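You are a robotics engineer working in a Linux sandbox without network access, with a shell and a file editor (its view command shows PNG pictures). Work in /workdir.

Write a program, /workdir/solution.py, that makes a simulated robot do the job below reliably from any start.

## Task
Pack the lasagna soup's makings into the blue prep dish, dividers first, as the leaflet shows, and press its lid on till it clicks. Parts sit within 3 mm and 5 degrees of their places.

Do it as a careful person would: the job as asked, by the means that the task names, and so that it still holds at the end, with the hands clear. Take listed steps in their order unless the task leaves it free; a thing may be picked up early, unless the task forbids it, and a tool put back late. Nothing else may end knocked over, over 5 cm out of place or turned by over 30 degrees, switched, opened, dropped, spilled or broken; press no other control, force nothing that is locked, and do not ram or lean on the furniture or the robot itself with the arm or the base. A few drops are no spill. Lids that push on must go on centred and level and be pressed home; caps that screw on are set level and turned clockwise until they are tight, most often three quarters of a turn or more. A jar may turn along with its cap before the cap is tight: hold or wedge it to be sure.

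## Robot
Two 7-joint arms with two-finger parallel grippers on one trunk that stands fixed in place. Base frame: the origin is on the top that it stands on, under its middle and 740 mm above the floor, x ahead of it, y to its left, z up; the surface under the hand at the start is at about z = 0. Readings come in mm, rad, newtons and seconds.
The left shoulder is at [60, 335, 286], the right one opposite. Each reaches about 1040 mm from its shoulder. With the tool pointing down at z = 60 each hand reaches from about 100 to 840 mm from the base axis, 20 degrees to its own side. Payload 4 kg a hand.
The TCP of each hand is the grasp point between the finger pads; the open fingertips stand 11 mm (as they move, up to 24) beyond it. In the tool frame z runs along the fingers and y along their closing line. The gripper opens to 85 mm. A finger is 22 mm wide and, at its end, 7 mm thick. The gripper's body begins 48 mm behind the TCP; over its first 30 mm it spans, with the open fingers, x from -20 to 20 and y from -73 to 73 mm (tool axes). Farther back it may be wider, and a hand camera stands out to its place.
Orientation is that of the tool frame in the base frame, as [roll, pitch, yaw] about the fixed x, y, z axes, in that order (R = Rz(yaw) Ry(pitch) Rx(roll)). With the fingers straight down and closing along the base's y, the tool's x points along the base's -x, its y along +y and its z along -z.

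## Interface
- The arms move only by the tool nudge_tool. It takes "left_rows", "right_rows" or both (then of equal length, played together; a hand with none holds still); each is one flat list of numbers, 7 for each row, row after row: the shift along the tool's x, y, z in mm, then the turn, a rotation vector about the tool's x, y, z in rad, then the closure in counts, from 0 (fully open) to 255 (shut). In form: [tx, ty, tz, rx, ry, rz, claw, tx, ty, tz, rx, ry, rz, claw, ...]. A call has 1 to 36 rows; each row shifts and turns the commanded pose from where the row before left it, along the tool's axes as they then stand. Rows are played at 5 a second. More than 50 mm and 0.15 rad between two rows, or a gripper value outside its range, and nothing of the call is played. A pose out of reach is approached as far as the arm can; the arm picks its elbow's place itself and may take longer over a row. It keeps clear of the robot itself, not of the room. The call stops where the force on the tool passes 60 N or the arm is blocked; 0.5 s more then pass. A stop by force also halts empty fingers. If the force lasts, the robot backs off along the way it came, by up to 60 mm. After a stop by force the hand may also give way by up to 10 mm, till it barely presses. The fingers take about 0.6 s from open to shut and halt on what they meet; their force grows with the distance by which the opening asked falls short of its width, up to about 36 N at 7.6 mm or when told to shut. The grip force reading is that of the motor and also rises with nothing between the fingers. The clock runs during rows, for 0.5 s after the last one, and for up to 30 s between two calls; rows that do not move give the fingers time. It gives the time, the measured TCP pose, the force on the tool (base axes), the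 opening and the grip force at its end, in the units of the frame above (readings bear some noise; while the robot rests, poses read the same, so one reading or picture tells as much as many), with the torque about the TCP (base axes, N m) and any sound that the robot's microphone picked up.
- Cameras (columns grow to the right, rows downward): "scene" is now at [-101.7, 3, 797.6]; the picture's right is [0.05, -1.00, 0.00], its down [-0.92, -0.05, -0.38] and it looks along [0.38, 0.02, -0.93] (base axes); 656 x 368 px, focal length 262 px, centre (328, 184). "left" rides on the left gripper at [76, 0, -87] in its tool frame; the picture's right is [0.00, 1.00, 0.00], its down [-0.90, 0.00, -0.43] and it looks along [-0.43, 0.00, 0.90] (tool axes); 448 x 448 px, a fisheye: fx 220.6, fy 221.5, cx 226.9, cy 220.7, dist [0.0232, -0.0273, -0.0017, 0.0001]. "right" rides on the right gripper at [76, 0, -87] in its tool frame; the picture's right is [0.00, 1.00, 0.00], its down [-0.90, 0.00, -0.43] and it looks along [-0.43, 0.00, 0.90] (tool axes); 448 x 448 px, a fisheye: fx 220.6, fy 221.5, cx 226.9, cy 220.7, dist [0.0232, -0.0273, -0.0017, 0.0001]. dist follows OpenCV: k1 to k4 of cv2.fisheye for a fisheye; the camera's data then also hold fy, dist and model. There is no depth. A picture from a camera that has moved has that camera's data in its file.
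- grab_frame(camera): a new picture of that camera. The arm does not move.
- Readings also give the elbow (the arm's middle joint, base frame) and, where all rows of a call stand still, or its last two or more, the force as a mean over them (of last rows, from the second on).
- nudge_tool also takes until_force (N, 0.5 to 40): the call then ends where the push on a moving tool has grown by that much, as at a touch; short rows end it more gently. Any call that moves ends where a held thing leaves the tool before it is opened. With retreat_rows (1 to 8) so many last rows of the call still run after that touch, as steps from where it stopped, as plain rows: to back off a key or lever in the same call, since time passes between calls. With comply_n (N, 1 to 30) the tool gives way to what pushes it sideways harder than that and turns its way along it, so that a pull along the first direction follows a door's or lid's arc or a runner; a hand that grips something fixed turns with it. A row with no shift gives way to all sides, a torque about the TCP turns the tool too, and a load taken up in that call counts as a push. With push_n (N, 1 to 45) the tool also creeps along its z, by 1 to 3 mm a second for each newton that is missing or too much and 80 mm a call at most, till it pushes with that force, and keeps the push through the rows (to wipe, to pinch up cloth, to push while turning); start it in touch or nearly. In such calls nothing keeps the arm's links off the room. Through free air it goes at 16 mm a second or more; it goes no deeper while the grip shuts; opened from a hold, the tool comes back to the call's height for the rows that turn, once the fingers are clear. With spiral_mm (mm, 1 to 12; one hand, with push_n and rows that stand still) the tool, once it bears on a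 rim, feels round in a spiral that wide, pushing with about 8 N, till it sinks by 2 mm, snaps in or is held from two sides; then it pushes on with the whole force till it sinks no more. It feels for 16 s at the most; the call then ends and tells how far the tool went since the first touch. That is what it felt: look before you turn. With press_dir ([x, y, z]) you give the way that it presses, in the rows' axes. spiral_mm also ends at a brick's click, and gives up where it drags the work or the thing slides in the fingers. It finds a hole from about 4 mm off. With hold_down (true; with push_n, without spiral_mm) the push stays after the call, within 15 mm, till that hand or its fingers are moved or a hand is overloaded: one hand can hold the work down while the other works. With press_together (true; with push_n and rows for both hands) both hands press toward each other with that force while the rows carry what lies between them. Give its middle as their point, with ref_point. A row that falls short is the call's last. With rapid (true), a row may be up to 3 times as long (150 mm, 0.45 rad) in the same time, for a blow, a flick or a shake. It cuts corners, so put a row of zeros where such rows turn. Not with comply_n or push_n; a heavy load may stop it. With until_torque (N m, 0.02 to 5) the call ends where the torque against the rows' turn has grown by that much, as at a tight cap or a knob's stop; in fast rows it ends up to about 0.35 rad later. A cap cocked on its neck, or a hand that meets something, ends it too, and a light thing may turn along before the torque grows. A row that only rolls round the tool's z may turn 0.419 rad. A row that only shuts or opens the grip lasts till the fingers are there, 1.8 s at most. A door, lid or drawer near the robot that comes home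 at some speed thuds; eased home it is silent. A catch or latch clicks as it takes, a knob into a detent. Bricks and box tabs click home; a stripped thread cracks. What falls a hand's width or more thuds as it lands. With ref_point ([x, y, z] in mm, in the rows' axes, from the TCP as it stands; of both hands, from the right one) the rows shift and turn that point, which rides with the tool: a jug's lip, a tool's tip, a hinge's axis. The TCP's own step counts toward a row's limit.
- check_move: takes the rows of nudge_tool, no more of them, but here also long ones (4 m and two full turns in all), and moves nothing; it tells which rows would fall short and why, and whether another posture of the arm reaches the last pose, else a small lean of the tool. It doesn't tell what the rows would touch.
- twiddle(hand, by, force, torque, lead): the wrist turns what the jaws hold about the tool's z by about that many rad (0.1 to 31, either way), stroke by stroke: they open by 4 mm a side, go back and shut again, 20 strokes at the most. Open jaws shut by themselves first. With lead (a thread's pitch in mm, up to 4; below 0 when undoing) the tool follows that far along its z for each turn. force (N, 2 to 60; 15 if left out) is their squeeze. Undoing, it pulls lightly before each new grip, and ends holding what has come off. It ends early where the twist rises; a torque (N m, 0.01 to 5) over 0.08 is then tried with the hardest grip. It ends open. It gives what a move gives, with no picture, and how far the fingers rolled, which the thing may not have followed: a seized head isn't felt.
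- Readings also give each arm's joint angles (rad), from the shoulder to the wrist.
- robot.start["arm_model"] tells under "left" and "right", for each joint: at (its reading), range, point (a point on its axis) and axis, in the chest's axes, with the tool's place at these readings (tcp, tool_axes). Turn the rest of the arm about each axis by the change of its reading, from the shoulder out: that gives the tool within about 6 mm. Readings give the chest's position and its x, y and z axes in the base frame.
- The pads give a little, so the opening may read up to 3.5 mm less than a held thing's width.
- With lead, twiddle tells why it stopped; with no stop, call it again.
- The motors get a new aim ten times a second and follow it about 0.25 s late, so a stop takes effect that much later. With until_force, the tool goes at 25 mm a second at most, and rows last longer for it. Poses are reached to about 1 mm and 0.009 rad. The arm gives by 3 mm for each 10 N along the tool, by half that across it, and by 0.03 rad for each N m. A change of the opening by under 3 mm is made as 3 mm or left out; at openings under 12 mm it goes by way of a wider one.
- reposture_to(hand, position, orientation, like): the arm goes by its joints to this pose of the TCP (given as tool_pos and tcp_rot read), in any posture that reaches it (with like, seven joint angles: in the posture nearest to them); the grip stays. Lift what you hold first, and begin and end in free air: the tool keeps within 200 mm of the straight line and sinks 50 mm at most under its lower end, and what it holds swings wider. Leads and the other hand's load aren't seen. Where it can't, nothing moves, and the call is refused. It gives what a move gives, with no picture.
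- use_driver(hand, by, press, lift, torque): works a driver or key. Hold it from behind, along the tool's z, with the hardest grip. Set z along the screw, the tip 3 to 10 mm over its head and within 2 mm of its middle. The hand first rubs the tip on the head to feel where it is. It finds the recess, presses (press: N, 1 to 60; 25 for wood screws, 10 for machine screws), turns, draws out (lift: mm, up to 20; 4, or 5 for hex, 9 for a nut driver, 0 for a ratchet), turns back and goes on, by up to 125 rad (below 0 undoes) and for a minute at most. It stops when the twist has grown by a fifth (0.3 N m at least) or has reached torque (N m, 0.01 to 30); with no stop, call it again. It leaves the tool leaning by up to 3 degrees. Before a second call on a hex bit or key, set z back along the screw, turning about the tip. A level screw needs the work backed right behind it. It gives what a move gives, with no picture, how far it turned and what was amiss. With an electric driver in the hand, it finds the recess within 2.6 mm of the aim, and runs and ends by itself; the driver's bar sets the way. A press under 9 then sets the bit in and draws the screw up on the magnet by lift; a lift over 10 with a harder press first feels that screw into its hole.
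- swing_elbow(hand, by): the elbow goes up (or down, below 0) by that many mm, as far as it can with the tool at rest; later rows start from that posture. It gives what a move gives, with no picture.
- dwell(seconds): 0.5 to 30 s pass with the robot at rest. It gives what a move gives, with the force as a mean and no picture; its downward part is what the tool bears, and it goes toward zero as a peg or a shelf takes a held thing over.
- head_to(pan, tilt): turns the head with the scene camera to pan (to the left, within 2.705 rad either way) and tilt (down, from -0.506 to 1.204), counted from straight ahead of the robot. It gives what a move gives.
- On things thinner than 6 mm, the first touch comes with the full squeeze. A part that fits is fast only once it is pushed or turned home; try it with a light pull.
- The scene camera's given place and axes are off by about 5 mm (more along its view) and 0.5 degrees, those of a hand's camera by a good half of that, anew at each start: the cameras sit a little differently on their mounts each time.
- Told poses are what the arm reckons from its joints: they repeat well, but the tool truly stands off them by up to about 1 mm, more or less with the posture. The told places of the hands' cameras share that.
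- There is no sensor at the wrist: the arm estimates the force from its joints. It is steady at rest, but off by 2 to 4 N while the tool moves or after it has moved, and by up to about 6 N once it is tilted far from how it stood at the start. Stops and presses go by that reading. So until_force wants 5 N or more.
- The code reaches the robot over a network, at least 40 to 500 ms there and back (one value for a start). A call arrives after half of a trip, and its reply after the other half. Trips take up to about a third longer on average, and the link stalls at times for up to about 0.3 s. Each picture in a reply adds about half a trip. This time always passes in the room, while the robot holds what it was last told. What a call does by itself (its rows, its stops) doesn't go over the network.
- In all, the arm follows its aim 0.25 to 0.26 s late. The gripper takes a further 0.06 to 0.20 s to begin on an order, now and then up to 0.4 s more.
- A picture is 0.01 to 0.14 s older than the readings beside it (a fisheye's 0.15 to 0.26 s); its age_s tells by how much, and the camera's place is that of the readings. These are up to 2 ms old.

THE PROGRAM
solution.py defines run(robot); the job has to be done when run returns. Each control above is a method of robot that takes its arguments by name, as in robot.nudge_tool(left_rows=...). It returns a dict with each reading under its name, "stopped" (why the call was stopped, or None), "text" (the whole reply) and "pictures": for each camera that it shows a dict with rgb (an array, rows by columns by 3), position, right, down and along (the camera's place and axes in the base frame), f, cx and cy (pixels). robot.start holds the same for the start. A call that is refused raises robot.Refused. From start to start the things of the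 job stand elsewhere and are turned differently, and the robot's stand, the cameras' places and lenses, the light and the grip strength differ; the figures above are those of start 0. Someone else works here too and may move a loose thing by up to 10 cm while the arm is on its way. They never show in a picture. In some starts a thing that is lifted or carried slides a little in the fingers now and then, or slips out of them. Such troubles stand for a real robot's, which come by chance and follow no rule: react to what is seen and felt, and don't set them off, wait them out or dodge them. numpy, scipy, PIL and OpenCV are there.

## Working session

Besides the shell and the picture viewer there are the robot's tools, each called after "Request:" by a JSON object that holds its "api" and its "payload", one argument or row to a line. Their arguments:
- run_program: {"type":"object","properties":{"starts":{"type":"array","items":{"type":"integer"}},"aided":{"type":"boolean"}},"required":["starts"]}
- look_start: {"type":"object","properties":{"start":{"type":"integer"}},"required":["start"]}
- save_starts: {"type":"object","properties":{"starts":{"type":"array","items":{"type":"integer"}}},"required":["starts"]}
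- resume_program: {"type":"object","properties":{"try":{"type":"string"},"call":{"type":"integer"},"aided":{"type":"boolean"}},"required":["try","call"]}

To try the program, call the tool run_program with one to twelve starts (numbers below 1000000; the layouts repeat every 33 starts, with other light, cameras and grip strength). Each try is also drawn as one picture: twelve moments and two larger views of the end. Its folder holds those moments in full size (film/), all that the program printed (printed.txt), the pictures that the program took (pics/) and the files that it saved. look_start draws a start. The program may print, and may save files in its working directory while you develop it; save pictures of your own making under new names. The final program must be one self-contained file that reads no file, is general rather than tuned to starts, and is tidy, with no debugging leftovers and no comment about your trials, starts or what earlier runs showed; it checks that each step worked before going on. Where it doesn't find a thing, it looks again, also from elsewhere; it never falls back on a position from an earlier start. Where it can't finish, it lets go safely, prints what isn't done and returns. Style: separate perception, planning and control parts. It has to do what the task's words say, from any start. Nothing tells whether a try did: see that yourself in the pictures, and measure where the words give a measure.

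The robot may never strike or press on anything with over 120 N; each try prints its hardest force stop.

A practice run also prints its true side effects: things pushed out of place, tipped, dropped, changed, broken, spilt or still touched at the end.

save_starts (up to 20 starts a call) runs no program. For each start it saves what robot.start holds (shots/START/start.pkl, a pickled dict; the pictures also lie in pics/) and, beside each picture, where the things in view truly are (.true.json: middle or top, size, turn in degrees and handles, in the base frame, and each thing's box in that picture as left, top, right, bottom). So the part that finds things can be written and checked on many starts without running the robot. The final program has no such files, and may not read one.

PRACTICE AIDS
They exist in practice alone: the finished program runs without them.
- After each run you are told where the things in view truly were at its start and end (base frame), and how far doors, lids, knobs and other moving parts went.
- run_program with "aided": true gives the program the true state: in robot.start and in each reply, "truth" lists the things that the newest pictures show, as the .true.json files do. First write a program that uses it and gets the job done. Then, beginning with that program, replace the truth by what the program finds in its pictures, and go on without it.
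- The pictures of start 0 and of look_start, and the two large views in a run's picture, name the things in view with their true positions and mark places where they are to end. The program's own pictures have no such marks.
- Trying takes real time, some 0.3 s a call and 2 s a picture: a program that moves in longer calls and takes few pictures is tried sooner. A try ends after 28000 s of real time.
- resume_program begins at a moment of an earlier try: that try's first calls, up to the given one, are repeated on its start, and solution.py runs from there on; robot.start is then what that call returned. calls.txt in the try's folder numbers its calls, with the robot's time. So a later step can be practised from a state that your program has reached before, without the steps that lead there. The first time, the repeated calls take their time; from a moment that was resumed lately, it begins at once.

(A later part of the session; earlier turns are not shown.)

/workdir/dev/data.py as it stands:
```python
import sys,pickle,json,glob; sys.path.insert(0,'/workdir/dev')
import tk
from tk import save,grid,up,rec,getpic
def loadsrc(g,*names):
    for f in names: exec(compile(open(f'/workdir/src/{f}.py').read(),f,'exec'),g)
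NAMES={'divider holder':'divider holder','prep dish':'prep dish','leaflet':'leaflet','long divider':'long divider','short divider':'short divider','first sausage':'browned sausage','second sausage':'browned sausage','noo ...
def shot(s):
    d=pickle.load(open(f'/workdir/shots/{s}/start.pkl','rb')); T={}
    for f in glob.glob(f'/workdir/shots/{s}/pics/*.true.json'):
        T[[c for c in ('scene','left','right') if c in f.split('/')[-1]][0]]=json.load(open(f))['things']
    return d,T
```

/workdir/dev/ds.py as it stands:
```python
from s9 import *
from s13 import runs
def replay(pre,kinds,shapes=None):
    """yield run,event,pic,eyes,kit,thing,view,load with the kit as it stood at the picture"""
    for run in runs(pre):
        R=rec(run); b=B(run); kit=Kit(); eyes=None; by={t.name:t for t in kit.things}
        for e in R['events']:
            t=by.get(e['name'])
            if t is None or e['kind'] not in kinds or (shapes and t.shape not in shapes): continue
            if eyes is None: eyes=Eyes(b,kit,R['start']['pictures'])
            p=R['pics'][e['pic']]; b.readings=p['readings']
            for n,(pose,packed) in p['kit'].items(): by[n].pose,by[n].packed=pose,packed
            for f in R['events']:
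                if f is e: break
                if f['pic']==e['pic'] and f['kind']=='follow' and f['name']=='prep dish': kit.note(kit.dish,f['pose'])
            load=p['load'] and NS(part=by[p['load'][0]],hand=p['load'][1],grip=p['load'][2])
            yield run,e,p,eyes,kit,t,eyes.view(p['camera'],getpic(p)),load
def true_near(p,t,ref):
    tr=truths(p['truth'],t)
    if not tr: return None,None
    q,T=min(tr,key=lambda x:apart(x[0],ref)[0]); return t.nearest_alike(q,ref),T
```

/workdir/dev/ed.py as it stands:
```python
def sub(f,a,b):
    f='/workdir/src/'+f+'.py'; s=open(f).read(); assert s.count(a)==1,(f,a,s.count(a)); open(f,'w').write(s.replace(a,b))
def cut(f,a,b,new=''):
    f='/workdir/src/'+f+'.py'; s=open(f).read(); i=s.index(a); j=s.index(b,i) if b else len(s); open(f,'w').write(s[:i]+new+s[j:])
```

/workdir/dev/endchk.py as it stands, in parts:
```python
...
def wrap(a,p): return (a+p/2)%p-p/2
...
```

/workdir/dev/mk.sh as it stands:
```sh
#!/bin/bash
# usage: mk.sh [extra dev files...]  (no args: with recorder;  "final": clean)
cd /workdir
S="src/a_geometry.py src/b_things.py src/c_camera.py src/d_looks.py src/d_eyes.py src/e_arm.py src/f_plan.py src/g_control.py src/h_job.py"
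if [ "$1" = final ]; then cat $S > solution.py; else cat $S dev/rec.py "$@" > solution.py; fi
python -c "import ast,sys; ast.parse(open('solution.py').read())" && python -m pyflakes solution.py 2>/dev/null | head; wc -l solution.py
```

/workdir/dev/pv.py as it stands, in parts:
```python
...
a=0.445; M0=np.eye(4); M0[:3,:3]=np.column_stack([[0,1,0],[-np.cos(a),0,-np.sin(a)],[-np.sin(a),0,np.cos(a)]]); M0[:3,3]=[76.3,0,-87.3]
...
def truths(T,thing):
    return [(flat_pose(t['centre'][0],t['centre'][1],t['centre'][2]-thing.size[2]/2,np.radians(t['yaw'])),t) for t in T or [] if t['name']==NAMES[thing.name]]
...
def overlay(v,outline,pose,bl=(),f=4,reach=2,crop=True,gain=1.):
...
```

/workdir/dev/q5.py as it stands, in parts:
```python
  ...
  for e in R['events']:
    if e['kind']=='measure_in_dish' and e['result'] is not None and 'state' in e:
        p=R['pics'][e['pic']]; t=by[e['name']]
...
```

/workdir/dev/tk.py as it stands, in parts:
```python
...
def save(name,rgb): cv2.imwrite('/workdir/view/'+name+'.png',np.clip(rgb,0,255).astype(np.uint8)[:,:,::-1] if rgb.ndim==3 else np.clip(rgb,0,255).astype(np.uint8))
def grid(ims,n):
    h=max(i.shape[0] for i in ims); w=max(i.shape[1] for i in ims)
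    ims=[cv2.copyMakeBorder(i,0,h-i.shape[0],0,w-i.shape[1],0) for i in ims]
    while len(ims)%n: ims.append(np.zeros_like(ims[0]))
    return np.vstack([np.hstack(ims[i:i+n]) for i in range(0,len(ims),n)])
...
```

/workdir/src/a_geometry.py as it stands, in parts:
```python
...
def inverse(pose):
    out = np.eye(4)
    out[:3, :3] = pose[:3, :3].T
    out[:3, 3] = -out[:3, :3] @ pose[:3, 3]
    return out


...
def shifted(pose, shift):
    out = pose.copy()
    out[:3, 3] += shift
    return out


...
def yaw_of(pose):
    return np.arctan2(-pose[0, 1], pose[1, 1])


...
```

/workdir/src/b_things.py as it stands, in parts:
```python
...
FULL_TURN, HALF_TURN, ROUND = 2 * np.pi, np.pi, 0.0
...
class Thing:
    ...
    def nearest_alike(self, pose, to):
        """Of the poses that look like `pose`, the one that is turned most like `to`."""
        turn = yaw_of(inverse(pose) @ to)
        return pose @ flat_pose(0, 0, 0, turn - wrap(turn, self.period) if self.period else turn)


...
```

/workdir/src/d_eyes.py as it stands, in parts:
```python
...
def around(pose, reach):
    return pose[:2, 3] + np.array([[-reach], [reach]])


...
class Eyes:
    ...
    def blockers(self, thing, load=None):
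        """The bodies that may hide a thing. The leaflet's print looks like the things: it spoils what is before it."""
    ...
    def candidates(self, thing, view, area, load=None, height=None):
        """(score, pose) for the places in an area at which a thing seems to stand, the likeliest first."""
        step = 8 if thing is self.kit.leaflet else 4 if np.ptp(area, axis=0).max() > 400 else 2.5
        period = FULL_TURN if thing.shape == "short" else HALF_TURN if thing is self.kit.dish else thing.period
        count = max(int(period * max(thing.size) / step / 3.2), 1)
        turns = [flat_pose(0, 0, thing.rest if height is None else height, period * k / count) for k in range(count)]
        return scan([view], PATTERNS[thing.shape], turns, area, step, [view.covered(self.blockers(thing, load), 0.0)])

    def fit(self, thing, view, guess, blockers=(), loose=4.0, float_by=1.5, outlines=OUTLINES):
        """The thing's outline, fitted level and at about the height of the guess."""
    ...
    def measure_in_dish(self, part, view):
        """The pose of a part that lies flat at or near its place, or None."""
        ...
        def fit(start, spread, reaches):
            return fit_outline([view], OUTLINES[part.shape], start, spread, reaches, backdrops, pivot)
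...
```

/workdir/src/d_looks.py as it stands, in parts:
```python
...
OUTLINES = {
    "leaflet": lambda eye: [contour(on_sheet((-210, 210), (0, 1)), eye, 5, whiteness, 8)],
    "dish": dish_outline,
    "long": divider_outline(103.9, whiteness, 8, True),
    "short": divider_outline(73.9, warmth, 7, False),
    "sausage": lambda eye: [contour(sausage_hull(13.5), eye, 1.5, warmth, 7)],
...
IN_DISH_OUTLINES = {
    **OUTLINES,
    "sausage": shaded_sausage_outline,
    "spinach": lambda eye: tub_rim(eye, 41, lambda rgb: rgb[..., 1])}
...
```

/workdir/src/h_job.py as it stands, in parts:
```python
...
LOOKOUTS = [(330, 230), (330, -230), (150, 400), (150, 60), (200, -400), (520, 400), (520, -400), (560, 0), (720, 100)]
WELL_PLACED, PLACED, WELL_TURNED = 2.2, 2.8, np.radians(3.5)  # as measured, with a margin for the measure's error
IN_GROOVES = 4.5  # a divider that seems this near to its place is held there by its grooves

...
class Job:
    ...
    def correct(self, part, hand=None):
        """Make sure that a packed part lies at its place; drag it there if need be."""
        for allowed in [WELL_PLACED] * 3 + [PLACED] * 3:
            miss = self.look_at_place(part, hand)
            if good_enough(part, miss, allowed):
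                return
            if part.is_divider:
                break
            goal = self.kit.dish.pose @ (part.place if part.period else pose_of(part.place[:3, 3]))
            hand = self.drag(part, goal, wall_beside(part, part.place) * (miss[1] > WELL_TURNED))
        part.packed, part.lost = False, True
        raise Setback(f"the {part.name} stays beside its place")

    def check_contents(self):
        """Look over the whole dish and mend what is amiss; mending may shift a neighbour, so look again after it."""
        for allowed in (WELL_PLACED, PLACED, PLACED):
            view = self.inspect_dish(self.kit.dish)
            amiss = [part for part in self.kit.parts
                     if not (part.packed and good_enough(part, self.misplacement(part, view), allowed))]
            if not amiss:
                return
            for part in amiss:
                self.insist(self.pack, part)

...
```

```bash
cd /workdir/dev; sed -n 28,45p pv.py; cat ../runs/047_start200/printed.txt; cat > q6.py <<'EOF'
from ds import *
ims=[]
want=[(a.split(':')[0],int(a.split(':')[1])) for a in sys.argv[2:]]
for pre,k in want:
  for run,e,p,eyes,kit,t,view,load in replay(pre,['measure_in_dish'],[sys.argv[1]]):
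    if e['pic']!=k: continue
    r=eyes.measure_in_dish(t,view); q,T=true_near(p,t,r); bl=eyes.blockers(t)
    goal=kit.goal(t)
    for s in [goal]+[pose for sc,pose in eyes.candidates(t,view,around(goal,45),height=goal[2,3])[:2] if sc>.25]+[q]:
        f=eyes.fit(t,view,s,bl,3.0,0.02,IN_DISH_OUTLINES); print('start',(inverse(goal)@s)[:2,3],'->',(inverse(goal)@f.pose)[:2,3],round(f.support,2),round(f.seen,2))
    ims+=[overlay(view,IN_DISH_OUTLINES[t.shape],r,bl,f=5),overlay(view,IN_DISH_OUTLINES[t.shape],q,bl,f=5)]
save('a',grid(ims,2))
EOF
python q6.py noodles 047_start200:34
```

```text
    T=toolof(r,h); return View(getpic(p),T@mo[h],parts(arms,r,h),T)
def overlay(v,outline,pose,bl=(),f=4,reach=2,crop=True,gain=1.):
    im=up(255*(v.rgb*gain/255).clip(0,1)**.8,f).clip(0,255).astype(np.uint8).copy(); U=[]
    for st in outline(moved(inverse(pose),v.eye)):
        ok=v.sees(moved(pose,st.points),bl)
        if not ok.any(): continue
        st=kept(st,ok); fo,n,w=find_edges(v,pose,st,reach); uv=v.project(moved(pose,st.points)); U.append(uv)
        for a,b,k in zip(uv,fo,w):
            cv2.circle(im,tuple(np.int32((a+.5)*f-.5)),1,(255,0,0),-1)
            if k>0: cv2.circle(im,tuple(np.int32((b+.5)*f-.5)),1,(0,255,0),-1)
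    if crop and U:
        U=np.vstack(U); lo=np.maximum((U.min(0)-8)*f,0).astype(int); hi=((U.max(0)+8)*f).astype(int); im=im[lo[1]:hi[1],lo[0]:hi[0]]
    return im
def loadbodies(run,i,kit):
    p=rec(run)['pics'][i]
    if not p['load']: return []
    t=[t for t in kit.things if t.name==p['load'][0]][0]; return t.bodies(toolof(p['readings'],p['load'][1])@inverse(p['load'][2]))
first sausage: the left arm was stopped on its way
  > found first sausage at [410. 268.  14.] tilt 0 (true [1. 0. 0.] tilt 0) pic 17
   eyes measure_in_dish first sausage -> None pic 22
  > drag second sausage by [ 3.9 -0.7] yaw -0 wall -0 call 142
  > drag noodle bundle by [3.6 1.1] yaw -1 wall 0 call 174
  > drag noodle bundle by [-2.1 -2.2] yaw -1 wall 0 call 183
All is packed and the lid is on.
TRUE long(-0.9,1.1,0|0,0) shor(0.5,0.9,0|-1,0) saus(1.8,-0.0,0|-1,0) saus(-1.8,2.1,0|-1,0) nood(-1.0,1.0,0|-1,0) onio(0.4,-0.3,0|0,0) spin(-0.3,0.9,0|0,0) lid(0.0,0.0,0|0,0)
cpu 24 pics 52
start [0. 0.] -> [3.65 1.07] 0.9 0.78
start [2.71 4.89] -> [3.68 1.09] 0.89 0.78
start [44.29 40.63] -> [43.67 38.04] 0.3 0.34
start [2.91 0.94] -> [3.69 1.07] 0.89 0.78
```

```bash
cd /workdir/dev; cat > q7.py <<'EOF'
from ds import *
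ims=[]
want=[(a.split(':')[0],int(a.split(':')[1])) for a in sys.argv[1:]]
for pre,k in want:
  for run,e,p,eyes,kit,t,view,load in replay(pre,['follow'],['dish']):
    D=truths(p['truth'],t)[0][0]
    print(e['pic'],(inverse(D)@e['pose'])[:3,3],np.degrees(wrap(yaw_of(inverse(D)@e['pose']),np.pi)).round(1),D[:2,3],end=' ; ')
    if e['pic']!=k: continue
    bl=eyes.blockers(t,load); last=t.pose
    print()
    for s in (last,t.nearest_alike(D,last)):
        f=eyes.fit(t,view,s,bl); print('start',(inverse(D)@s)[:3,3],'->',(inverse(D)@f.pose)[:3,3],round(f.support,2),round(f.seen,2))
    ims+=[overlay(view,OUTLINES['dish'],e['pose'],bl,f=3),overlay(view,OUTLINES['dish'],D,bl,f=3)]
save('a',grid(ims,2))
EOF
python q7.py 047_start200:34; ls -la /workdir/view/a.png
```

```text
1 [ 0.69 -1.03  0.  ] -0.6 [332. 134.] ; 4 [-0.5   0.44  0.  ] -0.5 [332. 134.] ; 5 [-0.27  0.49  0.  ] -0.5 [332. 134.] ; 6 [-1.39  0.81  0.  ] -0.5 [333. 134.] ; 9 [-1.37  0.65  0.  ] -0.4 [333. 134.] ; 10 [-1.42  1.53  0.  ] -0.4 [333. 134.] ; 11 [-1.54  1.14  0.  ] -0.5 [333. 134.] ; 20 [-1.67  0.7   0.  ] -0.4 [333. 134.] ; 21 [-1.44  0.35  0.  ] -0.3 [333. 134.] ; 22 [-1.49  0.79  0.  ] -0.4 [333. 134.] ; 23 [-1.58 -0.02  0.  ] -0.4 [333. 134.] ; 26 [-1.73  0.67  0.  ] -0.5 [333. 134.] ; 27 [-1.63  0.55  0.  ] -0.5 [333. 134.] ; 28 [-1.54  0.56  0.  ] -0.5 [333. 134.] ; 29 [-1.43  0.72  0.  ] -0.4 [333. 134.] ; 32 [-2.36  0.61  0.  ] -0.6 [333. 134.] ; 33 [-1.97  0.96  0.  ] -0.4 [333. 134.] ; 34 [-2.51  0.67  0.  ] -0.5 [333. 134.] ; 
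start [-1.97  0.96  0.  ] -> [-2.51  0.67  0.  ] 0.99 0.72
start [0. 0. 0.] -> [-2.49  0.67  0.  ] 0.99 0.72
35 [-1.4   1.37  0.  ] -0.5 [333. 134.] ; 36 [-1.63  1.74  0.  ] -0.5 [333. 134.] ; 39 [-2.36  0.68  0.  ] -0.4 [333. 134.] ; 40 [-1.54  0.54  0.  ] -0.3 [333. 134.] ; 41 [-1.98  0.35  0.  ] -0.5 [333. 134.] ; 44 [-1.89  1.04  0.  ] -0.4 [333. 134.] ; 45 [-1.51  1.06  0.  ] -0.5 [333. 134.] ; 46 [-1.62  1.09  0.  ] -0.4 [333. 134.] ; 47 [-1.44  0.66  0.  ] -0.5 [333. 134.] ; 47 [-1.44  0.66  0.  ] -0.5 [333. 134.] ; 47 [-1.44  0.66  0.  ] -0.5 [333. 134.] ; 47 [-1.44  0.66  0.  ] -0.5 [333. 134.] ; 47 [-1.44  0.66  0.  ] -0.5 [333. 134.] ; 47 [-1.44  0.66  0.  ] -0.5 [333. 134.] ; 47 [-1.44  0.66  0.  ] -0.5 [333. 134.] ; 47 [-1.44  0.66  0.  ] -0.5 [333. 134.] ; 50 [-0.7  -0.06  0.  ] -0.6 [333. 134.] ; 51 [-0.49  0.12  0.  ] -0.7 [333. 134.] ; -rw-r--r-- 1 agent agent 1342318 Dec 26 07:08 /workdir/view/a.png
```

View /workdir/view/a.png

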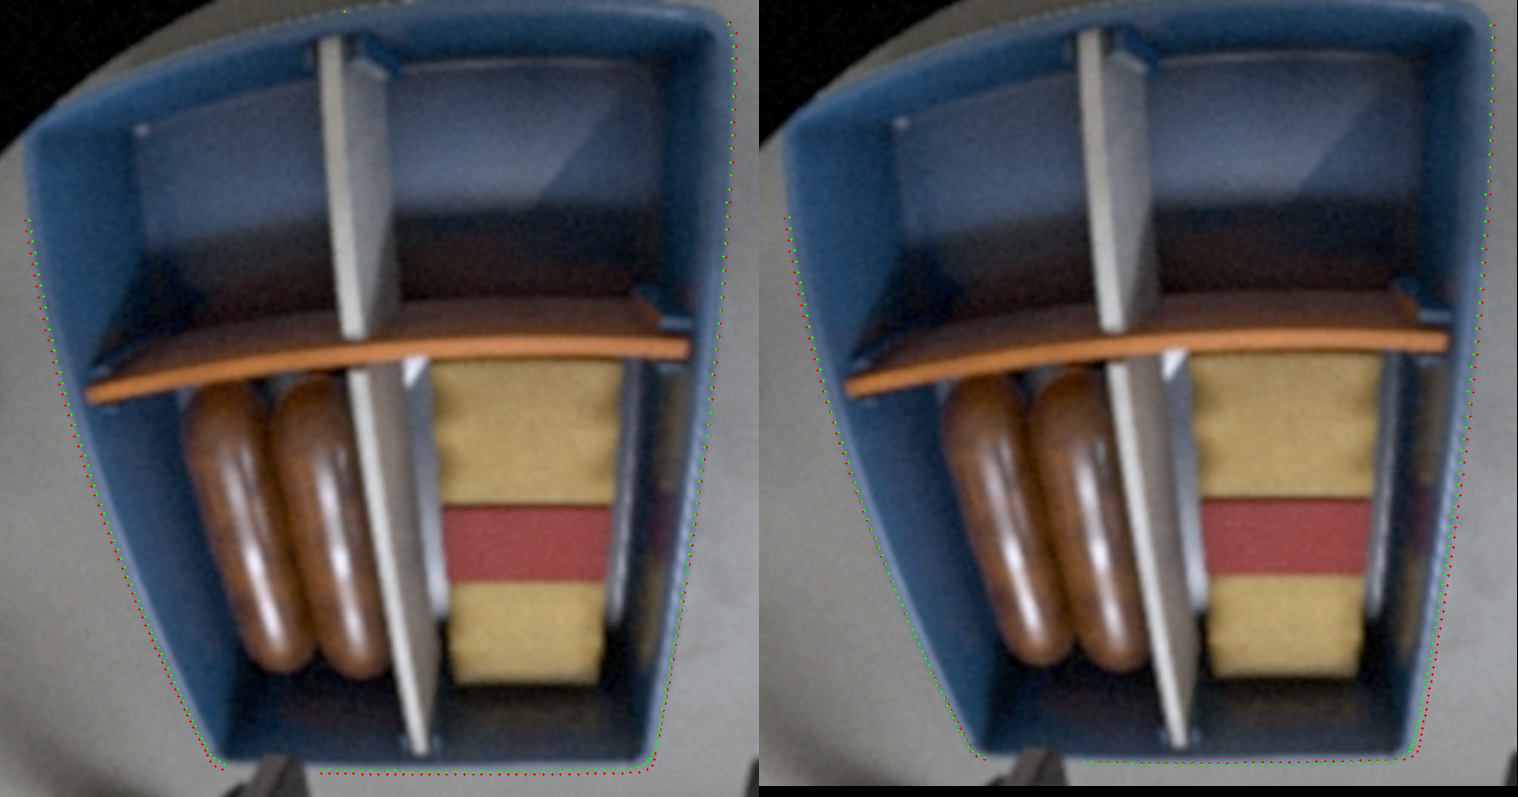

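```bash
cd /workdir; grep -E "drag (onion|spinach)" runs/0[34]*/printed.txt | cut -c1-140 | tail -40; cat dev/drop.py; cat dev/drags.py
```

```text
runs/041_start36/printed.txt:  > drag spinach tub by [-2.2 -3.2] yaw 45 wall 0 call 292
runs/041_start39/printed.txt:  > drag onion tub by [ 3. -6.] yaw -16 wall 0 call 349
runs/041_start39/printed.txt:  > drag onion tub by [-0. -3.] yaw -90 wall 0 call 370
runs/041_start39/printed.txt:  > drag onion tub by [ 0. -3.] yaw -90 wall 0 call 391
runs/041_start39/printed.txt:  > drag onion tub by [-0. -3.] yaw -89 wall 0 call 412
runs/041_start39/printed.txt:  > drag onion tub by [0. 0.] yaw -89 wall 0 call 433
runs/041_start39/printed.txt:  > drag onion tub by [-0. -0.] yaw -89 wall 0 call 454
runs/041_start39/printed.txt:  > drag onion tub by [-0.  0.] yaw -89 wall 0 call 475
runs/041_start39/printed.txt:  > drag onion tub by [-0. -0.] yaw -89 wall 0 call 496
runs/041_start39/printed.txt:  > drag onion tub by [-0.  0.] yaw -89 wall 0 call 517
runs/045_start39/printed.txt:  > drag onion tub by [  6.1 -14.8] yaw 90 wall 0 call 316
runs/045_start39/printed.txt:  > drag onion tub by [-2.8 -2.8] yaw -90 wall 0 call 337
runs/045_start39/printed.txt:  > drag onion tub by [-7.4 -3.1] yaw -88 wall 0 call 358
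runs/045_start39/printed.txt:  > drag onion tub by [3.1 7.4] yaw 90 wall 0 call 379
runs/045_start39/printed.txt:  > drag onion tub by [3.1 7.4] yaw 89 wall 0 call 400
runs/045_start39/printed.txt:  > drag onion tub by [3.1 7.4] yaw 89 wall 0 call 421
runs/045_start39/printed.txt:  > drag onion tub by [3.1 7.4] yaw 89 wall 0 call 442
runs/045_start39/printed.txt:  > drag onion tub by [3.1 7.4] yaw 89 wall 0 call 463
runs/045_start39/printed.txt:  > drag onion tub by [3.1 7.4] yaw 89 wall 0 call 484
runs/045_start42/printed.txt:  > drag spinach tub by [-3.1 -7.4] yaw -17 wall 0 call 359
runs/045_start42/printed.txt:  > drag spinach tub by [4. 0.] yaw -17 wall 0 call 380

# ---- practice only: let go of things on their way
DROP=dict(long=.7,short=.7,sausage=.6,noodles=.7,onion=.6,spinach=.6,lid=.6)
_swing=Body.swing; _carry=Job.carry; _fetch=Job.fetch
ARMED=[None]; DONE=set(); RNG=[]
def fetch(self,part):
    _fetch(self,part)
    if not RNG: RNG.append(np.random.default_rng(int(REC.start['pictures']['scene']['rgb'].sum())))
    if part.name not in DONE:
        DONE.add(part.name)
        if RNG[0].random()<DROP[part.shape]: ARMED[0]=part
Job.fetch=fetch
def swing(self,hand,posture):
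    J=REC.job
    if ARMED[0] is not None and J.load and J.load.hand==hand:
        part,ARMED[0]=ARMED[0],None; f=min(RNG[0].uniform(.55,1.03),1); q=self.posture(hand)
        _swing(self,hand,q+f*(posture-q)); o=self.opening[hand]
        self.grip(hand,min(self.gap(hand)+25,85)); self.settle(); self.grip(hand,o); self.settle()
        D=true_poses(REC.truth,J.kit.dish); c=moved(inverse(J.kit.dish.pose),self.tool(hand)[:3,3])
        print('  DROP',part.name,'at dish',c.round(),'call',len(REC.calls))
        raise Setback('induced')
    return _swing(self,hand,posture)
Body.swing=swing
from ds import *
import re
np.set_printoptions(precision=1,suppress=True,linewidth=170)
for run in [r for pre in sys.argv[1:] for r in runs(pre)]:
    R=rec(run); txt=open(f'/workdir/runs/{run}/printed.txt').read(); kit=Kit(); by={t.name:t for t in kit.things}
    for m in re.finditer(r'> drag (.*?) by \[(.*?)\] yaw (\S+) wall (\S+) call (\d+)',txt):
        t=by[m[1]]; c=int(m[5])
        def tru(i):
            T=R['calls'][i][2].get('truth'); D=truths(T,kit.dish)[0][0]
            return min(((inverse(D@t.place)@q)[:2,3] for q,_ in truths(T,t)),key=np.linalg.norm)
        ev=[e for e in R['events'] if e['kind']=='measure_in_dish' and e['name']==t.name and R['pics'][e['pic']]['call']>c]
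        e=ev[0]; c2=R['pics'][e['pic']]['call']
        dish=[f for f in R['events'] if f['pic']==e['pic'] and f['kind']=='follow'][-1]['pose']
        after=None if e['result'] is None else (inverse(dish@t.place)@e['result'])[:2,3]
        seg=[r for n,kw,r in R['calls'][c:c2]]
        h=[kw['hand'] for n,kw,r in R['calls'][c:c2] if n=='reposture_to'] or ['left']
        fz=max(max(r.get(k+'_contact_force',[0,0,0])[2] for k in('left','right')) for r in seg)
        print(run,t.shape,'meas',m[2],'true',tru(c-1),'-> true',tru(c2-1),'meas',after,'fz',fz)
```

```bash
cd /workdir/dev; cat > off.py <<'EOF'

# ---- practice only: set tubs beside their places
_carry0=Job.carry; RNG=[]; ONCE=set()
def carry(self,part):
    _carry0(self,part)
    if not RNG: RNG.append(np.random.default_rng(int(REC.start['pictures']['scene']['rgb'].sum())))
    if part.period==ROUND and part.name not in ONCE:
        ONCE.add(part.name); a=RNG[0].uniform(0,6.3); d=RNG[0].uniform(3,5.5)*np.array([np.cos(a),np.sin(a),0])
        self.load.place=shifted(self.load.place,d); print('  OFF',part.name,d.round(1))
Job.carry=carry
EOF
cat > e3.py <<'EOF'
from ed import *
sub('h_job','''WELL_PLACED, PLACED, WELL_TURNED = 2.2, 2.8, np.radians(3.5)  # as measured, with a margin for the measure's error
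''','''ALLOWED = (1.9, 2.3, 2.8)  # how far a part may seem from its place, at first and later; the measure errs a little
WELL_TURNED = np.radians(3.5)
''')
sub('h_job','for allowed in [WELL_PLACED] * 3 + [PLACED] * 3:','for allowed in np.repeat(ALLOWED, 2):')
sub('h_job','for allowed in (WELL_PLACED, PLACED, PLACED):','for allowed in (*ALLOWED[1:], ALLOWED[-1]):')
EOF
python e3.py; cd ..; dev/mk.sh dev/off.py
```

```text
2355 solution.py
```

Request:
{"api": "run_program", "payload": {
  "starts": [311,312,313,314],
  "aided": true
}}

```text
start 311: the program ran to its end; ended at 442 s after 273 calls; force stops 0; side effects: none; picture: runs/049_start311/film.png
truly, at the start (base frame, mm): prep dish middle [410.0, 166.0, 29.0], turned -87.0 degrees; long divider middle [291.0, -213.0, 30.0], turned -102.0 degrees; short divider middle [244.0, -203.0, 30.0], turned -102.0 degrees; browned sausage middle [448.0, 480.0, 19.0], turned -117.0 degrees; browned sausage middle [491.0, 455.0, 19.0], turned -122.0 degrees; lasagna noodle bundle middle [200.0, 402.0, 13.0], turned -2.0 degrees; onion tub middle [234.0, 19.0, 21.0], turned 128.0 degrees; spinach tub middle [190.0, 264.0, 21.0], turned 180.0 degrees; dish lid middle [574.0, -287.0, 17.0], turned 117.0 degrees; leaflet middle [632.0, 81.0, 133.0], turned -89.0 degrees; divider holder middle [268.0, -208.0, 10.0], turned -102.0 degrees; oblong plate middle [469.0, 467.0, 6.0], turned -120.0 degrees
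truly, at the end (base frame, mm): prep dish middle [410.0, 166.0, 29.0], turned -87.0 degrees; long divider middle [409.0, 165.0, 30.0], turned -87.0 degrees; short divider middle [411.0, 135.0, 30.0], turned 3.0 degrees; browned sausage middle [462.0, 206.0, 20.0], turned -88.0 degrees; browned sausage middle [429.0, 205.0, 20.0], turned -87.0 degrees; lasagna noodle bundle middle [370.0, 203.0, 19.0], turned -87.0 degrees; onion tub middle [451.0, 100.0, 27.0], turned 176.0 degrees; spinach tub middle [374.0, 95.0, 27.0], turned 107.0 degrees; dish lid middle [410.0, 166.0, 67.0], turned 93.0 degrees; leaflet middle [632.0, 81.0, 133.0], turned -89.0 degrees; oblong plate middle [469.0, 467.0, 6.0], turned -120.0 degrees; divider holder middle [268.0, -208.0, 10.0], turned -102.0 degrees
  > drag second sausage by [-2.9  0.3] yaw -0 wall -0 call 110
  > drag noodle bundle by [6.  0.7] yaw -0 wall 0 call 158
  OFF onion tub [-4.3  0.7  0. ]
  > drag onion tub by [-3.5  1.4] yaw -45 wall -0 call 190
  OFF spinach tub [-2.9  4.2  0. ]
  > drag spinach tub by [-2.2  2.7] yaw 45 wall 0 call 227
All is packed and the lid is on.
TRUE long(0.9,-1.1,0|0,0) shor(-0.6,-1.0,0|0,0) saus(0.8,0.0,0|-1,0) saus(0.0,-1.0,0|0,0) nood(-1.0,-0.0,0|0,0) onio(0.4,-0.3,0|0,0) spin(-0.5,-1.9,0|0,0) lid(0.0,-0.0,0|0,0)
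cpu 27 pics 50

start 312: the program ran to its end; ended at 574 s after 341 calls; force stops 0; side effects: none; picture: runs/049_start312/film.png
truly, at the start (base frame, mm): prep dish middle [357.0, 25.0, 29.0], turned -78.0 degrees; long divider middle [171.0, -109.0, 30.0], turned -121.0 degrees; short divider middle [130.0, -84.0, 30.0], turned -121.0 degrees; browned sausage middle [369.0, 343.0, 19.0], turned -101.0 degrees; browned sausage middle [417.0, 331.0, 19.0], turned -106.0 degrees; lasagna noodle bundle middle [178.0, 408.0, 13.0], turned 148.0 degrees; onion tub middle [234.0, 202.0, 21.0], turned 123.0 degrees; spinach tub middle [195.0, 107.0, 21.0], turned 52.0 degrees; dish lid middle [442.0, -287.0, 17.0], turned -88.0 degrees; leaflet middle [625.0, 142.0, 133.0], turned -94.0 degrees; oblong plate middle [393.0, 337.0, 6.0], turned -104.0 degrees; divider holder middle [150.0, -97.0, 10.0], turned -121.0 degrees
truly, at the end (base frame, mm): prep dish middle [359.0, 20.0, 29.0], turned -78.0 degrees; long divider middle [359.0, 20.0, 30.0], turned -78.0 degrees; short divider middle [365.0, -9.0, 30.0], turned -168.0 degrees; browned sausage middle [404.0, 68.0, 20.0], turned -78.0 degrees; browned sausage middle [373.0, 61.0, 20.0], turned -78.0 degrees; lasagna noodle bundle middle [314.0, 50.0, 19.0], turned 102.0 degrees; onion tub middle [408.0, -39.0, 27.0], turned 60.0 degrees; spinach tub middle [335.0, -55.0, 27.0], turned -10.0 degrees; dish lid middle [359.0, 20.0, 67.0], turned -78.0 degrees; divider holder middle [150.0, -97.0, 10.0], turned -121.0 degrees; leaflet middle [625.0, 142.0, 133.0], turned -94.0 degrees; oblong plate middle [393.0, 337.0, 6.0], turned -104.0 degrees
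  > square long divider call 34
first sausage: the left arm was stopped on its way
  > found first sausage at [339. 296.  22.] tilt 7 (true [-0. -0.  1.] tilt 174) pic 20
  > rescue first sausage at [339. 296.  22.] tilt 7 (true [-0. -0.  1.] tilt 174) call 111
second sausage: the left arm was stopped on its way
  > found second sausage at [401. 113.  63.] tilt 23 (true [ 0. -1.  0.] tilt 24) in dish [-82.  62.  63.] pic 31
  > rescue second sausage at [401. 113.  63.] tilt 23 (true [ 0. -1.  0.] tilt 24) in dish [-82.  62.  63.] call 171
  > rescue second sausage at [470.  90.  14.] tilt 0 (true [4. 2. 0.] tilt 36) call 183
  OFF onion tub [2.2 2.7 0. ]
  > drag onion tub by [1.5 3.3] yaw -45 wall -0 call 269
  OFF spinach tub [-2.1  4.4  0. ]
  > drag spinach tub by [-1.7  3.1] yaw 45 wall 0 call 302
All is packed and the lid is on.
TRUE long(-0.0,0.0,0|0,0) shor(-0.2,0.4,0|0,0) saus(0.4,-0.0,0|0,180) saus(0.8,0.2,-6|0,36) nood(-0.7,0.2,0|0,0) onio(1.6,-1.7,0|0,0) spin(-0.5,-1.0,0|0,0) lid(-0.0,0.0,0|0,0)
cpu 39 pics 60

start 313: the program ran to its end; ended at 460 s after 238 calls; force stops 0; side effects: none; picture: runs/049_start313/film.png
truly, at the start (base frame, mm): prep dish middle [300.0, 157.0, 29.0], turned 166.0 degrees; long divider middle [171.0, -115.0, 30.0], turned -91.0 degrees; short divider middle [123.0, -115.0, 30.0], turned -91.0 degrees; browned sausage middle [408.0, 423.0, 19.0], turned -67.0 degrees; browned sausage middle [455.0, 440.0, 19.0], turned -72.0 degrees; lasagna noodle bundle middle [-1.0, 169.0, 13.0], turned 84.0 degrees; onion tub middle [120.0, 175.0, 21.0], turned 153.0 degrees; spinach tub middle [283.0, 316.0, 21.0], turned -52.0 degrees; dish lid middle [299.0, -184.0, 17.0], turned 89.0 degrees; oblong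 plate middle [431.0, 432.0, 6.0], turned -70.0 degrees; leaflet middle [603.0, 92.0, 133.0], turned -89.0 degrees; divider holder middle [147.0, -115.0, 10.0], turned -91.0 degrees
truly, at the end (base frame, mm): prep dish middle [297.0, 156.0, 29.0], turned 167.0 degrees; long divider middle [297.0, 156.0, 30.0], turned 167.0 degrees; short divider middle [268.0, 163.0, 30.0], turned -103.0 degrees; browned sausage middle [322.0, 94.0, 20.0], turned 167.0 degrees; browned sausage middle [329.0, 126.0, 20.0], turned 167.0 degrees; lasagna noodle bundle middle [344.0, 184.0, 19.0], turned -13.0 degrees; onion tub middle [223.0, 136.0, 27.0], turned 94.0 degrees; spinach tub middle [241.0, 208.0, 27.0], turned -80.0 degrees; dish lid middle [297.0, 156.0, 67.0], turned 167.0 degrees; leaflet middle [603.0, 92.0, 133.0], turned -89.0 degrees; divider holder middle [147.0, -115.0, 10.0], turned -91.0 degrees; oblong plate middle [431.0, 432.0, 6.0], turned -70.0 degrees
  OFF onion tub [3.4 2.4 0. ]
  > drag onion tub by [3.5 1.6] yaw -45 wall -0 call 162
  OFF spinach tub [4.4 1.1 0. ]
  > drag spinach tub by [3.9 0.8] yaw 45 wall 0 call 195
All is packed and the lid is on.
TRUE long(-0.0,0.0,0|0,0) shor(-0.3,0.2,0|0,0) saus(-0.3,0.8,0|0,0) saus(0.1,0.0,0|0,0) nood(-1.5,0.1,0|0,0) onio(1.0,-1.6,0|0,0) spin(-1.3,1.2,0|0,0) lid(-0.0,0.0,0|0,0)
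cpu 21 pics 44

start 314: the program ran to its end; ended at 394 s after 255 calls; force stops 0; side effects: none; picture: runs/049_start314/film.png
truly, at the start (base frame, mm): prep dish middle [359.0, 191.0, 29.0], turned -176.0 degrees; long divider middle [301.0, -218.0, 30.0], turned -113.0 degrees; short divider middle [257.0, -200.0, 30.0], turned -113.0 degrees; browned sausage middle [466.0, 424.0, 19.0], turned -85.0 degrees; browned sausage middle [516.0, 426.0, 19.0], turned -90.0 degrees; lasagna noodle bundle middle [302.0, 375.0, 13.0], turned -144.0 degrees; onion tub middle [299.0, 0.0, 21.0], turned -166.0 degrees; spinach tub middle [162.0, 295.0, 21.0], turned -77.0 degrees; dish lid middle [613.0, -194.0, 17.0], turned 169.0 degrees; oblong plate middle [491.0, 425.0, 6.0], turned -88.0 degrees; leaflet middle [693.0, 153.0, 133.0], turned -93.0 degrees; divider holder middle [279.0, -209.0, 10.0], turned -113.0 degrees
truly, at the end (base frame, mm): prep dish middle [359.0, 193.0, 29.0], turned -177.0 degrees; long divider middle [360.0, 192.0, 30.0], turned -177.0 degrees; short divider middle [329.0, 190.0, 30.0], turned -87.0 degrees; browned sausage middle [400.0, 140.0, 20.0], turned -177.0 degrees; browned sausage middle [397.0, 173.0, 20.0], turned -177.0 degrees; lasagna noodle bundle middle [396.0, 233.0, 19.0], turned -177.0 degrees; onion tub middle [293.0, 150.0, 27.0], turned -119.0 degrees; spinach tub middle [289.0, 227.0, 27.0], turned -32.0 degrees; dish lid middle [359.0, 193.0, 67.0], turned -176.0 degrees; oblong plate middle [491.0, 425.0, 6.0], turned -88.0 degrees; leaflet middle [693.0, 153.0, 133.0], turned -93.0 degrees; divider holder middle [279.0, -209.0, 10.0], turned -113.0 degrees
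  > drag noodle bundle by [-2.3 -0.3] yaw -1 wall 0 call 133
  OFF onion tub [-1.4 -4.5  0. ]
  > drag onion tub by [-2.6 -2.7] yaw -45 wall -0 call 166
  OFF spinach tub [-3.6  3.5  0. ]
  > drag spinach tub by [-2.4  4. ] yaw 45 wall 0 call 203
All is packed and the lid is on.
TRUE long(-0.9,1.1,0|0,0) shor(1.4,-0.1,0|0,1) saus(-0.2,1.1,0|0,0) saus(1.1,-0.0,0|0,0) nood(-1.0,-0.0,0|0,0) onio(-0.9,1.2,0|0,0) spin(0.4,0.2,0|0,0) lid(0.0,0.0,0|1,0)
cpu 24 pics 48
```

```bash
cd /workdir/dev; cat slips.py; python slips.py 2>&1 | tail -60
```

```text
from pv import *
from s13 import runs
for pre in sys.argv[1:]:
  for run in runs(pre):
    R=rec(run); C=R['calls']; held={}
    for i,(n,kw,r) in enumerate(C):
        if 'left_tool_pos' not in r: continue
        for h in HANDS:
            g=r[h+'_finger_gap']
            if n=='nudge_tool' and h+'_rows' in kw:
                ask=(255-kw[h+'_rows'][-1])/3
                if h in held and ask>held[h][0]+1: held.pop(h)
                if h not in held and g>ask+1.5 and ask<55 and len(kw[h+'_rows'])==14 and not any(kw[h+'_rows'][:6]): held[h]=(ask,g,i,r[h+'_tool_pos'],r['time_s']); continue
            if h in held and (g<max(held[h][0]+1.2,held[h][1]-5) or 'left the tool' in str(r['stopped'])):
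                ask,g0,i0,p0,t0=held.pop(h)
                pic=[p for p in R['pics'] if p['call']>i][:1]
                nm={0:'div/lid',21:'sausage',44:'noodle',50:'tub'}.get(round(ask),'?')
                print(run,nm,f'gap {g0:.1f}->{g:.1f}',n,'call',i+1,f'(+{i-i0}, {r["time_s"]-t0:.1f}s)','from',np.round(p0),'at',np.round(r[h+'_tool_pos']),str(r['stopped'])[:30],r.get('heard'))
```

```bash
cd /workdir/dev; python slips.py 044 047 048 049 2>&1 | tail -60; ls ../runs | grep -E '^04[4789]' | wc -l
```

```text
044_start56 sausage gap 23.9->19.1 reposture_to call 114 (+2, 3.7s) from [432. 261.  47.] at [446. 177. 136.] stopped (left hand): the held  thud
044_start63 sausage gap 24.0->19.9 reposture_to call 75 (+2, 4.3s) from [400. 408.  47.] at [403. 260. 133.] stopped (left hand): the held  None
047_start200 sausage gap 23.7->19.2 reposture_to call 76 (+2, 4.8s) from [516. 460.  47.] at [422. 267. 138.] stopped (left hand): the held  None
048_start301 sausage gap 24.5->21.1 reposture_to call 232 (+2, 5.5s) from [371. 442.  47.] at [362. 159. 135.] stopped (left hand): the held  None
048_start302 noodle gap 47.5->43.9 nudge_tool call 125 (+1, 1.6s) from [226. 307.  37.] at [226. 307.  99.] stopped in row 5 (right hand): None
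048_start306 sausage gap 24.4->20.8 nudge_tool call 98 (+1, 1.8s) from [484. 294.  47.] at [484. 294. 127.] stopped in row 7 (left hand):  None
049_start312 sausage gap 24.1->20.7 reposture_to call 96 (+2, 4.6s) from [369. 343.  47.] at [402. 281. 137.] stopped (left hand): the held  None
049_start312 sausage gap 24.1->20.7 reposture_to call 156 (+2, 6.2s) from [418. 330.  47.] at [395. 102. 136.] stopped (left hand): the held  None
27
```

```bash
cd /workdir; for d in $(ls runs | awk -F_ '!s[$1]++'); do f=runs/$d/solution.py; [ -f $f ] && echo "$d $(grep -E '"sausage": *(Handling|Grip|dict)' $f | head -1 | cut -c1-150)"; done; cat dev/land.py; cat dev/slides.py
```

```text
004_start0 
005_start12 
006_start0 
007_start0 
008_start0 
009_start17 
010_start30 
011_start17 
012_start17 
013_start17 
014_start17 
015_start17 
016_start17 
017_start0 
018_start0     "sausage": Handling(28.5, 39, 24, 9.5, lowest_tips=RIM + 1),
019_start0 
020_start0 
021_start0 
022_start132 
023_start66 
024_start100     "sausage": Handling(25, 39, 21, 17.3, lowest_tips=RIM + 1, pitches=(0.0,), slope=0.1),
025_start0     "sausage": Handling(25, 39, 21, 17.3, lowest_tips=RIM + 1, pitches=(0.0,), slope=0.1),
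026_start0 
027_start0     "sausage": Handling(25, 39, 21, 17.3, lowest_tips=RIM + 1, pitches=(0.0,), slope=0.1),
028_start105     "sausage": Handling(25, 39, 21, 17.3, lowest_tips=RIM + 1, pitches=(0.0,), slope=0.1),
029_start1     "sausage": Handling(25, 39, 21, 17.3, lowest_tips=RIM + 1, pitches=(0.0,), slope=0.1),
030_start16     "sausage": Handling(25, 39, 21, 17.3, lowest_tips=RIM + 1, pitches=(0.0,), slope=0.1),
031_start10     "sausage": Handling(25, 39, 21, 17.3, lowest_tips=RIM + 1, pitches=(0.0,), slope=0.1),
032_start16     "sausage": Handling(25, 39, 21, 17.3, lowest_tips=RIM + 1, pitches=(0.0,), slope=0.1),
033_start16     "sausage": Handling(25, 39, 21, 17.3, lowest_tips=RIM + 1, pitches=(0.0,), slope=0.1),
034_start16     "sausage": Handling(25, 39, 21, 17.3, lowest_tips=RIM + 1, pitches=(0.0,), slope=0.1),
035_start16     "sausage": Handling(25, 39, 21, 17.3, lowest_tips=RIM + 1, pitches=(0.0,), slope=0.1),
036_start16     "sausage": Handling(25, 39, 21, 17.3, lowest_tips=RIM + 1, pitches=(0.0,), slope=0.1),
037_start16 
038_start10     "sausage": Handling(25, 39, 21, 17.3, lowest_tips=RIM + 1, pitches=(0.0,), slope=0.1),
039_start104     "sausage": Handling(25, 39, 21, 17.3, lowest_tips=RIM + 1, pitches=(0.0,), slope=0.1),
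040_start34     "sausage": Handling(25, 39, 21, 17.3, lowest_tips=RIM + 1, pitches=(0.0,), slope=0.1),
041_start34     "sausage": Handling(25, 39, 21, 17.3, lowest_tips=RIM + 1, pitches=(0.0,), slope=0.1),
042_start41     "sausage": Handling(25, 39, 21, 17.3, lowest_tips=RIM + 1, pitches=(0.0,), slope=0.1),
043_start39     "sausage": Handling(25, 39, 21, 17.3, lowest_tips=RIM + 1, pitches=(0.0,), slope=0.1),
044_start165     "sausage": Handling(25, 39, 21, 17.3, lowest_tips=RIM + 1, pitches=(0.0,), slope=0.1),
045_start39     "sausage": Handling(25, 39, 21, 17.3, lowest_tips=RIM + 1, pitches=(0.0,), slope=0.1),
046_start200     "sausage": Handling(25, 39, 21, 17.3, lowest_tips=RIM + 1, pitches=(0.0,), slope=0.1),
047_start200     "sausage": Handling(25, 39, 21, 17.3, lowest_tips=RIM + 1, pitches=(0.0,), slope=0.1),
048_start300     "sausage": Handling(25, 39, 21, 17.3, lowest_tips=RIM + 1, pitches=(0.0,), slope=0.1),
049_start311     "sausage": Handling(25, 39, 21, 17.3, lowest_tips=RIM + 1, pitches=(0.0,), slope=0.1),
from ds import *
out={}
for pre in sys.argv[1].split(','):
  for run in runs(pre):
    R=rec(run); kit=Kit(); by={t.name:t for t in kit.things}
    for t in kit.parts[2:]:
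        ev=[e for e in R['events'] if e['name']==t.name]
        for a,b in zip(ev,ev[1:]):
            if a['kind']=='measure_grip' and b['kind']=='measure_in_dish' and a['result'] is not None:
                p,p2=R['pics'][a['pic']],R['pics'][b['pic']]
                if not p2['truth']: continue
                D=truths(p2['truth'],kit.dish)[0][0]; tool=toolof(p['readings'],p['camera']); est=tool@inverse(a['result'])
                way=np.sign((inverse(D)@est)[0,0]) if t.period else 0
                q,T=true_near(p2,t,D@t.place); m=inverse(D)@q; d=m[:2,3]-t.place[:2,3]
                out.setdefault((t.name,way),[]).append((*d,np.degrees(wrap(yaw_of(m),np.pi)) if t.period else 0))
                if np.linalg.norm(d)>2.4: print(run,t.name,way,d,'grip',a['result'][:3,3],np.degrees(rotvec_of(a['result']@TOOL_DOWN))[1].round())
  tk._C.clear()
for k,v in sorted(out.items()):
    v=np.array(v); print(k,len(v),'med',np.median(v,0),'sd',v.std(0),'>2.2: %.2f'%(np.linalg.norm(v[:,:2],axis=1)>2.2).mean())
from pv import *
from s13 import runs
kit=Kit(); by={t.name:t for t in kit.things}
for pre in sys.argv[1:]:
  for run in runs(pre):
    R=rec(run); out=[]; seen=set(); first={}
    for p in R['pics']:
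        if not p['load']: first={}; continue
        n,h,g=p['load']; t=by[n]; g=first.setdefault(n,g); T=toolof(p['readings'],h); est=T@inverse(g)
        tr=truths(p['truth'],t)
        if not tr: continue
        q,x=min(tr,key=lambda a:apart(a[0],est)[0]); d=moved(inverse(est),x['centre'])-[0,0,t.size[2]/2]
        tilt=abs(x['tilt']-np.degrees(np.arccos(min(est[2,2],1))))
        if (abs(d[2])>1.8 or abs(d[0])>3 or tilt>2.5) and (n,round(d[2]/2)) not in seen: seen.add((n,round(d[2]/2))); out.append(f"{n[:6]}({d[0]:.0f},{d[2]:.0f},t{tilt:.0f})")
    print(run,*out)
```

```bash
cd /workdir/dev; python slides.py 024 029 031 044 047 048 049 2>&1 | awk 'NF>1' | cut -c1-220; python slips.py 024 029 031 | cut -c1-110;  python land.py 024,029,031,044,048,049 | tail -12
```

```text
024_start100 short (1,5,t7)
024_start103 long d(-2,1,t11) short (-0,-2,t3)
024_start105 long d(1,-4,t0) long d(-1,-3,t12) long d(1,-5,t0)
029_start2 long d(-0,-7,t0) long d(-0,-7,t0) noodle(1,-6,t0) onion (-3,-1,t1)
029_start4 noodle(-3,-0,t0) spinac(1,-4,t2)
029_start11 first (-1,2,t1)
029_start13 short (-0,-1,t3) lid(-1,-1,t3)
031_start8 lid(1,0,t3) lid(0,-7,t1) lid(1,-7,t4)
031_start10 long d(-0,-7,t0)
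031_start12 noodle(-0,-6,t1)
031_start18 short (1,-2,t2)
031_start19 first (1,2,t0) second(0,2,t1)
031_start25 long d(-1,-3,t4) first (-1,-1,t168)
031_start26 noodle(3,0,t0)
044_start52 lid(-1,-3,t4)
044_start56 long d(-1,-4,t0)
044_start58 second(-1,2,t0)
044_start63 first (0,-1,t30)
044_start165 second(-0,-2,t0)
048_start300 first (0,3,t0) second(1,2,t0)
048_start301 short (0,-3,t4) second(-2,1,t169) lid(-1,-3,t4) lid(-0,-2,t2)
048_start302 second(-1,3,t1)
048_start306 second(-0,-1,t66) noodle(1,-3,t4) noodle(1,-2,t2)
048_start308 first (0,3,t1) noodle(3,-1,t0)
049_start311 short (-0,-3,t4) short (-1,-3,t4) noodle(5,-22,t21)
049_start312 long d(1,-10,t0) first (-1,-1,t168) first (-1,-1,t168) second(0,-1,t30) second(1,-1,t30) noodle(-0,-6,t0)
024_start100 div/lid gap 4.0->0.0 nudge_tool call 44 (+1, 2.0s) from [ 196. -367.   58.] at [ 197. -367.  135.
024_start101 sausage gap 24.0->18.0 nudge_tool call 101 (+33, 43.3s) from [467. 461.  47.] at [465. 479.  54.]
024_start101 sausage gap 24.0->19.9 nudge_tool call 145 (+32, 41.2s) from [467. 462.  47.] at [465. 480.  53.]
024_start101 sausage gap 24.0->19.9 nudge_tool call 190 (+33, 41.1s) from [466. 463.  47.] at [464. 481.  53.]
024_start101 sausage gap 24.0->20.4 nudge_tool call 235 (+33, 42.7s) from [466. 464.  47.] at [464. 482.  53.]
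024_start101 sausage gap 24.0->19.9 nudge_tool call 279 (+32, 39.0s) from [466. 460.  47.] at [463. 478.  93.]
024_start104 div/lid gap 4.0->0.0 reposture_to call 21 (+2, 4.3s) from [ 176. -206.   56.] at [401. -75. 135.]
024_start105 sausage gap 23.9->20.1 nudge_tool call 160 (+34, 44.1s) from [514. 395.  47.] at [520. 412. 116.]
024_start105 sausage gap 24.5->20.5 reposture_to call 211 (+33, 43.8s) from [503. 368.  47.] at [392.  96. 159
029_start2 noodle gap 47.5->44.5 nudge_tool call 146 (+1, 2.6s) from [256. 439.  37.] at [255. 439. 135.] stop
029_start4 sausage gap 24.0->20.8 nudge_tool call 79 (+6, 9.6s) from [371. 442.  46.] at [338. 105. 124.] stop
029_start4 sausage gap 24.0->20.5 nudge_tool call 101 (+1, 1.6s) from [324. 459.  47.] at [323. 458. 111.] sto
029_start4 div/lid gap 33.5->0.0 reposture_to call 237 (+2, 4.3s) from [ 416. -221.   37.] at [407. -74. 182.]
029_start13 div/lid gap 33.7->0.0 nudge_tool call 198 (+1, 1.3s) from [ 411. -368.   37.] at [ 411. -369.   90
031_start8 sausage gap 24.0->20.4 reposture_to call 99 (+2, 6.6s) from [438. 292.  47.] at [342. -34. 135.] st
031_start12 sausage gap 24.4->20.0 reposture_to call 75 (+2, 6.0s) from [479. 329.  46.] at [359. 163. 138.] s
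031_start12 sausage gap 24.1->20.4 nudge_tool call 115 (+1, 2.2s) from [437. 357.  47.] at [438. 357. 136.] st
031_start25 sausage gap 24.5->20.2 reposture_to call 71 (+2, 5.1s) from [536. 242.  47.] at [464.  62. 135.] s
031_start26 div/lid gap 33.7->0.0 reposture_to call 205 (+3, 5.7s) from [ 470. -270.   37.] at [ 362. -102.  2
049_start313 spinach tub 0 [4.11 1.28] grip [-1.22  0.12 52.15] -0.0
049_start314 noodle bundle -1.0 [-2.84 -1.25] grip [19.67  0.64 37.03] 0.0
049_start314 onion tub 0 [-3.05 -2.35] grip [-0.34  0.12 52.32] 0.0
049_start314 spinach tub 0 [-1.61  5.48] grip [-6.61  0.35 51.24] -17.0
('first sausage', np.float64(-1.0)) 24 med [0.53 0.42 0.  ] sd [1.13 1.03 0.6 ] >2.2: 0.08
('first sausage', np.float64(1.0)) 24 med [ 0.99  0.13 -0.5 ] sd [0.77 0.6  0.64] >2.2: 0.04
('noodle bundle', np.float64(-1.0)) 27 med [-0.18  0.23  0.  ] sd [2.17 0.99 0.79] >2.2: 0.33
('noodle bundle', np.float64(1.0)) 23 med [ 0.33 -0.39  0.  ] sd [2.02 2.07 0.55] >2.2: 0.30
('onion tub', 0) 50 med [-0.06 -0.35  0.  ] sd [0.96 0.86 0.  ] >2.2: 0.06
('second sausage', np.float64(-1.0)) 28 med [ 0.78 -0.1   0.  ] sd [1.82 0.46 0.5 ] >2.2: 0.25
('second sausage', np.float64(1.0)) 20 med [0.1 0.1 0. ] sd [1.28 7.06 0.7 ] >2.2: 0.15
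('spinach tub', 0) 50 med [-0.47  0.37  0.  ] sd [1.01 1.11 0.  ] >2.2: 0.10
```

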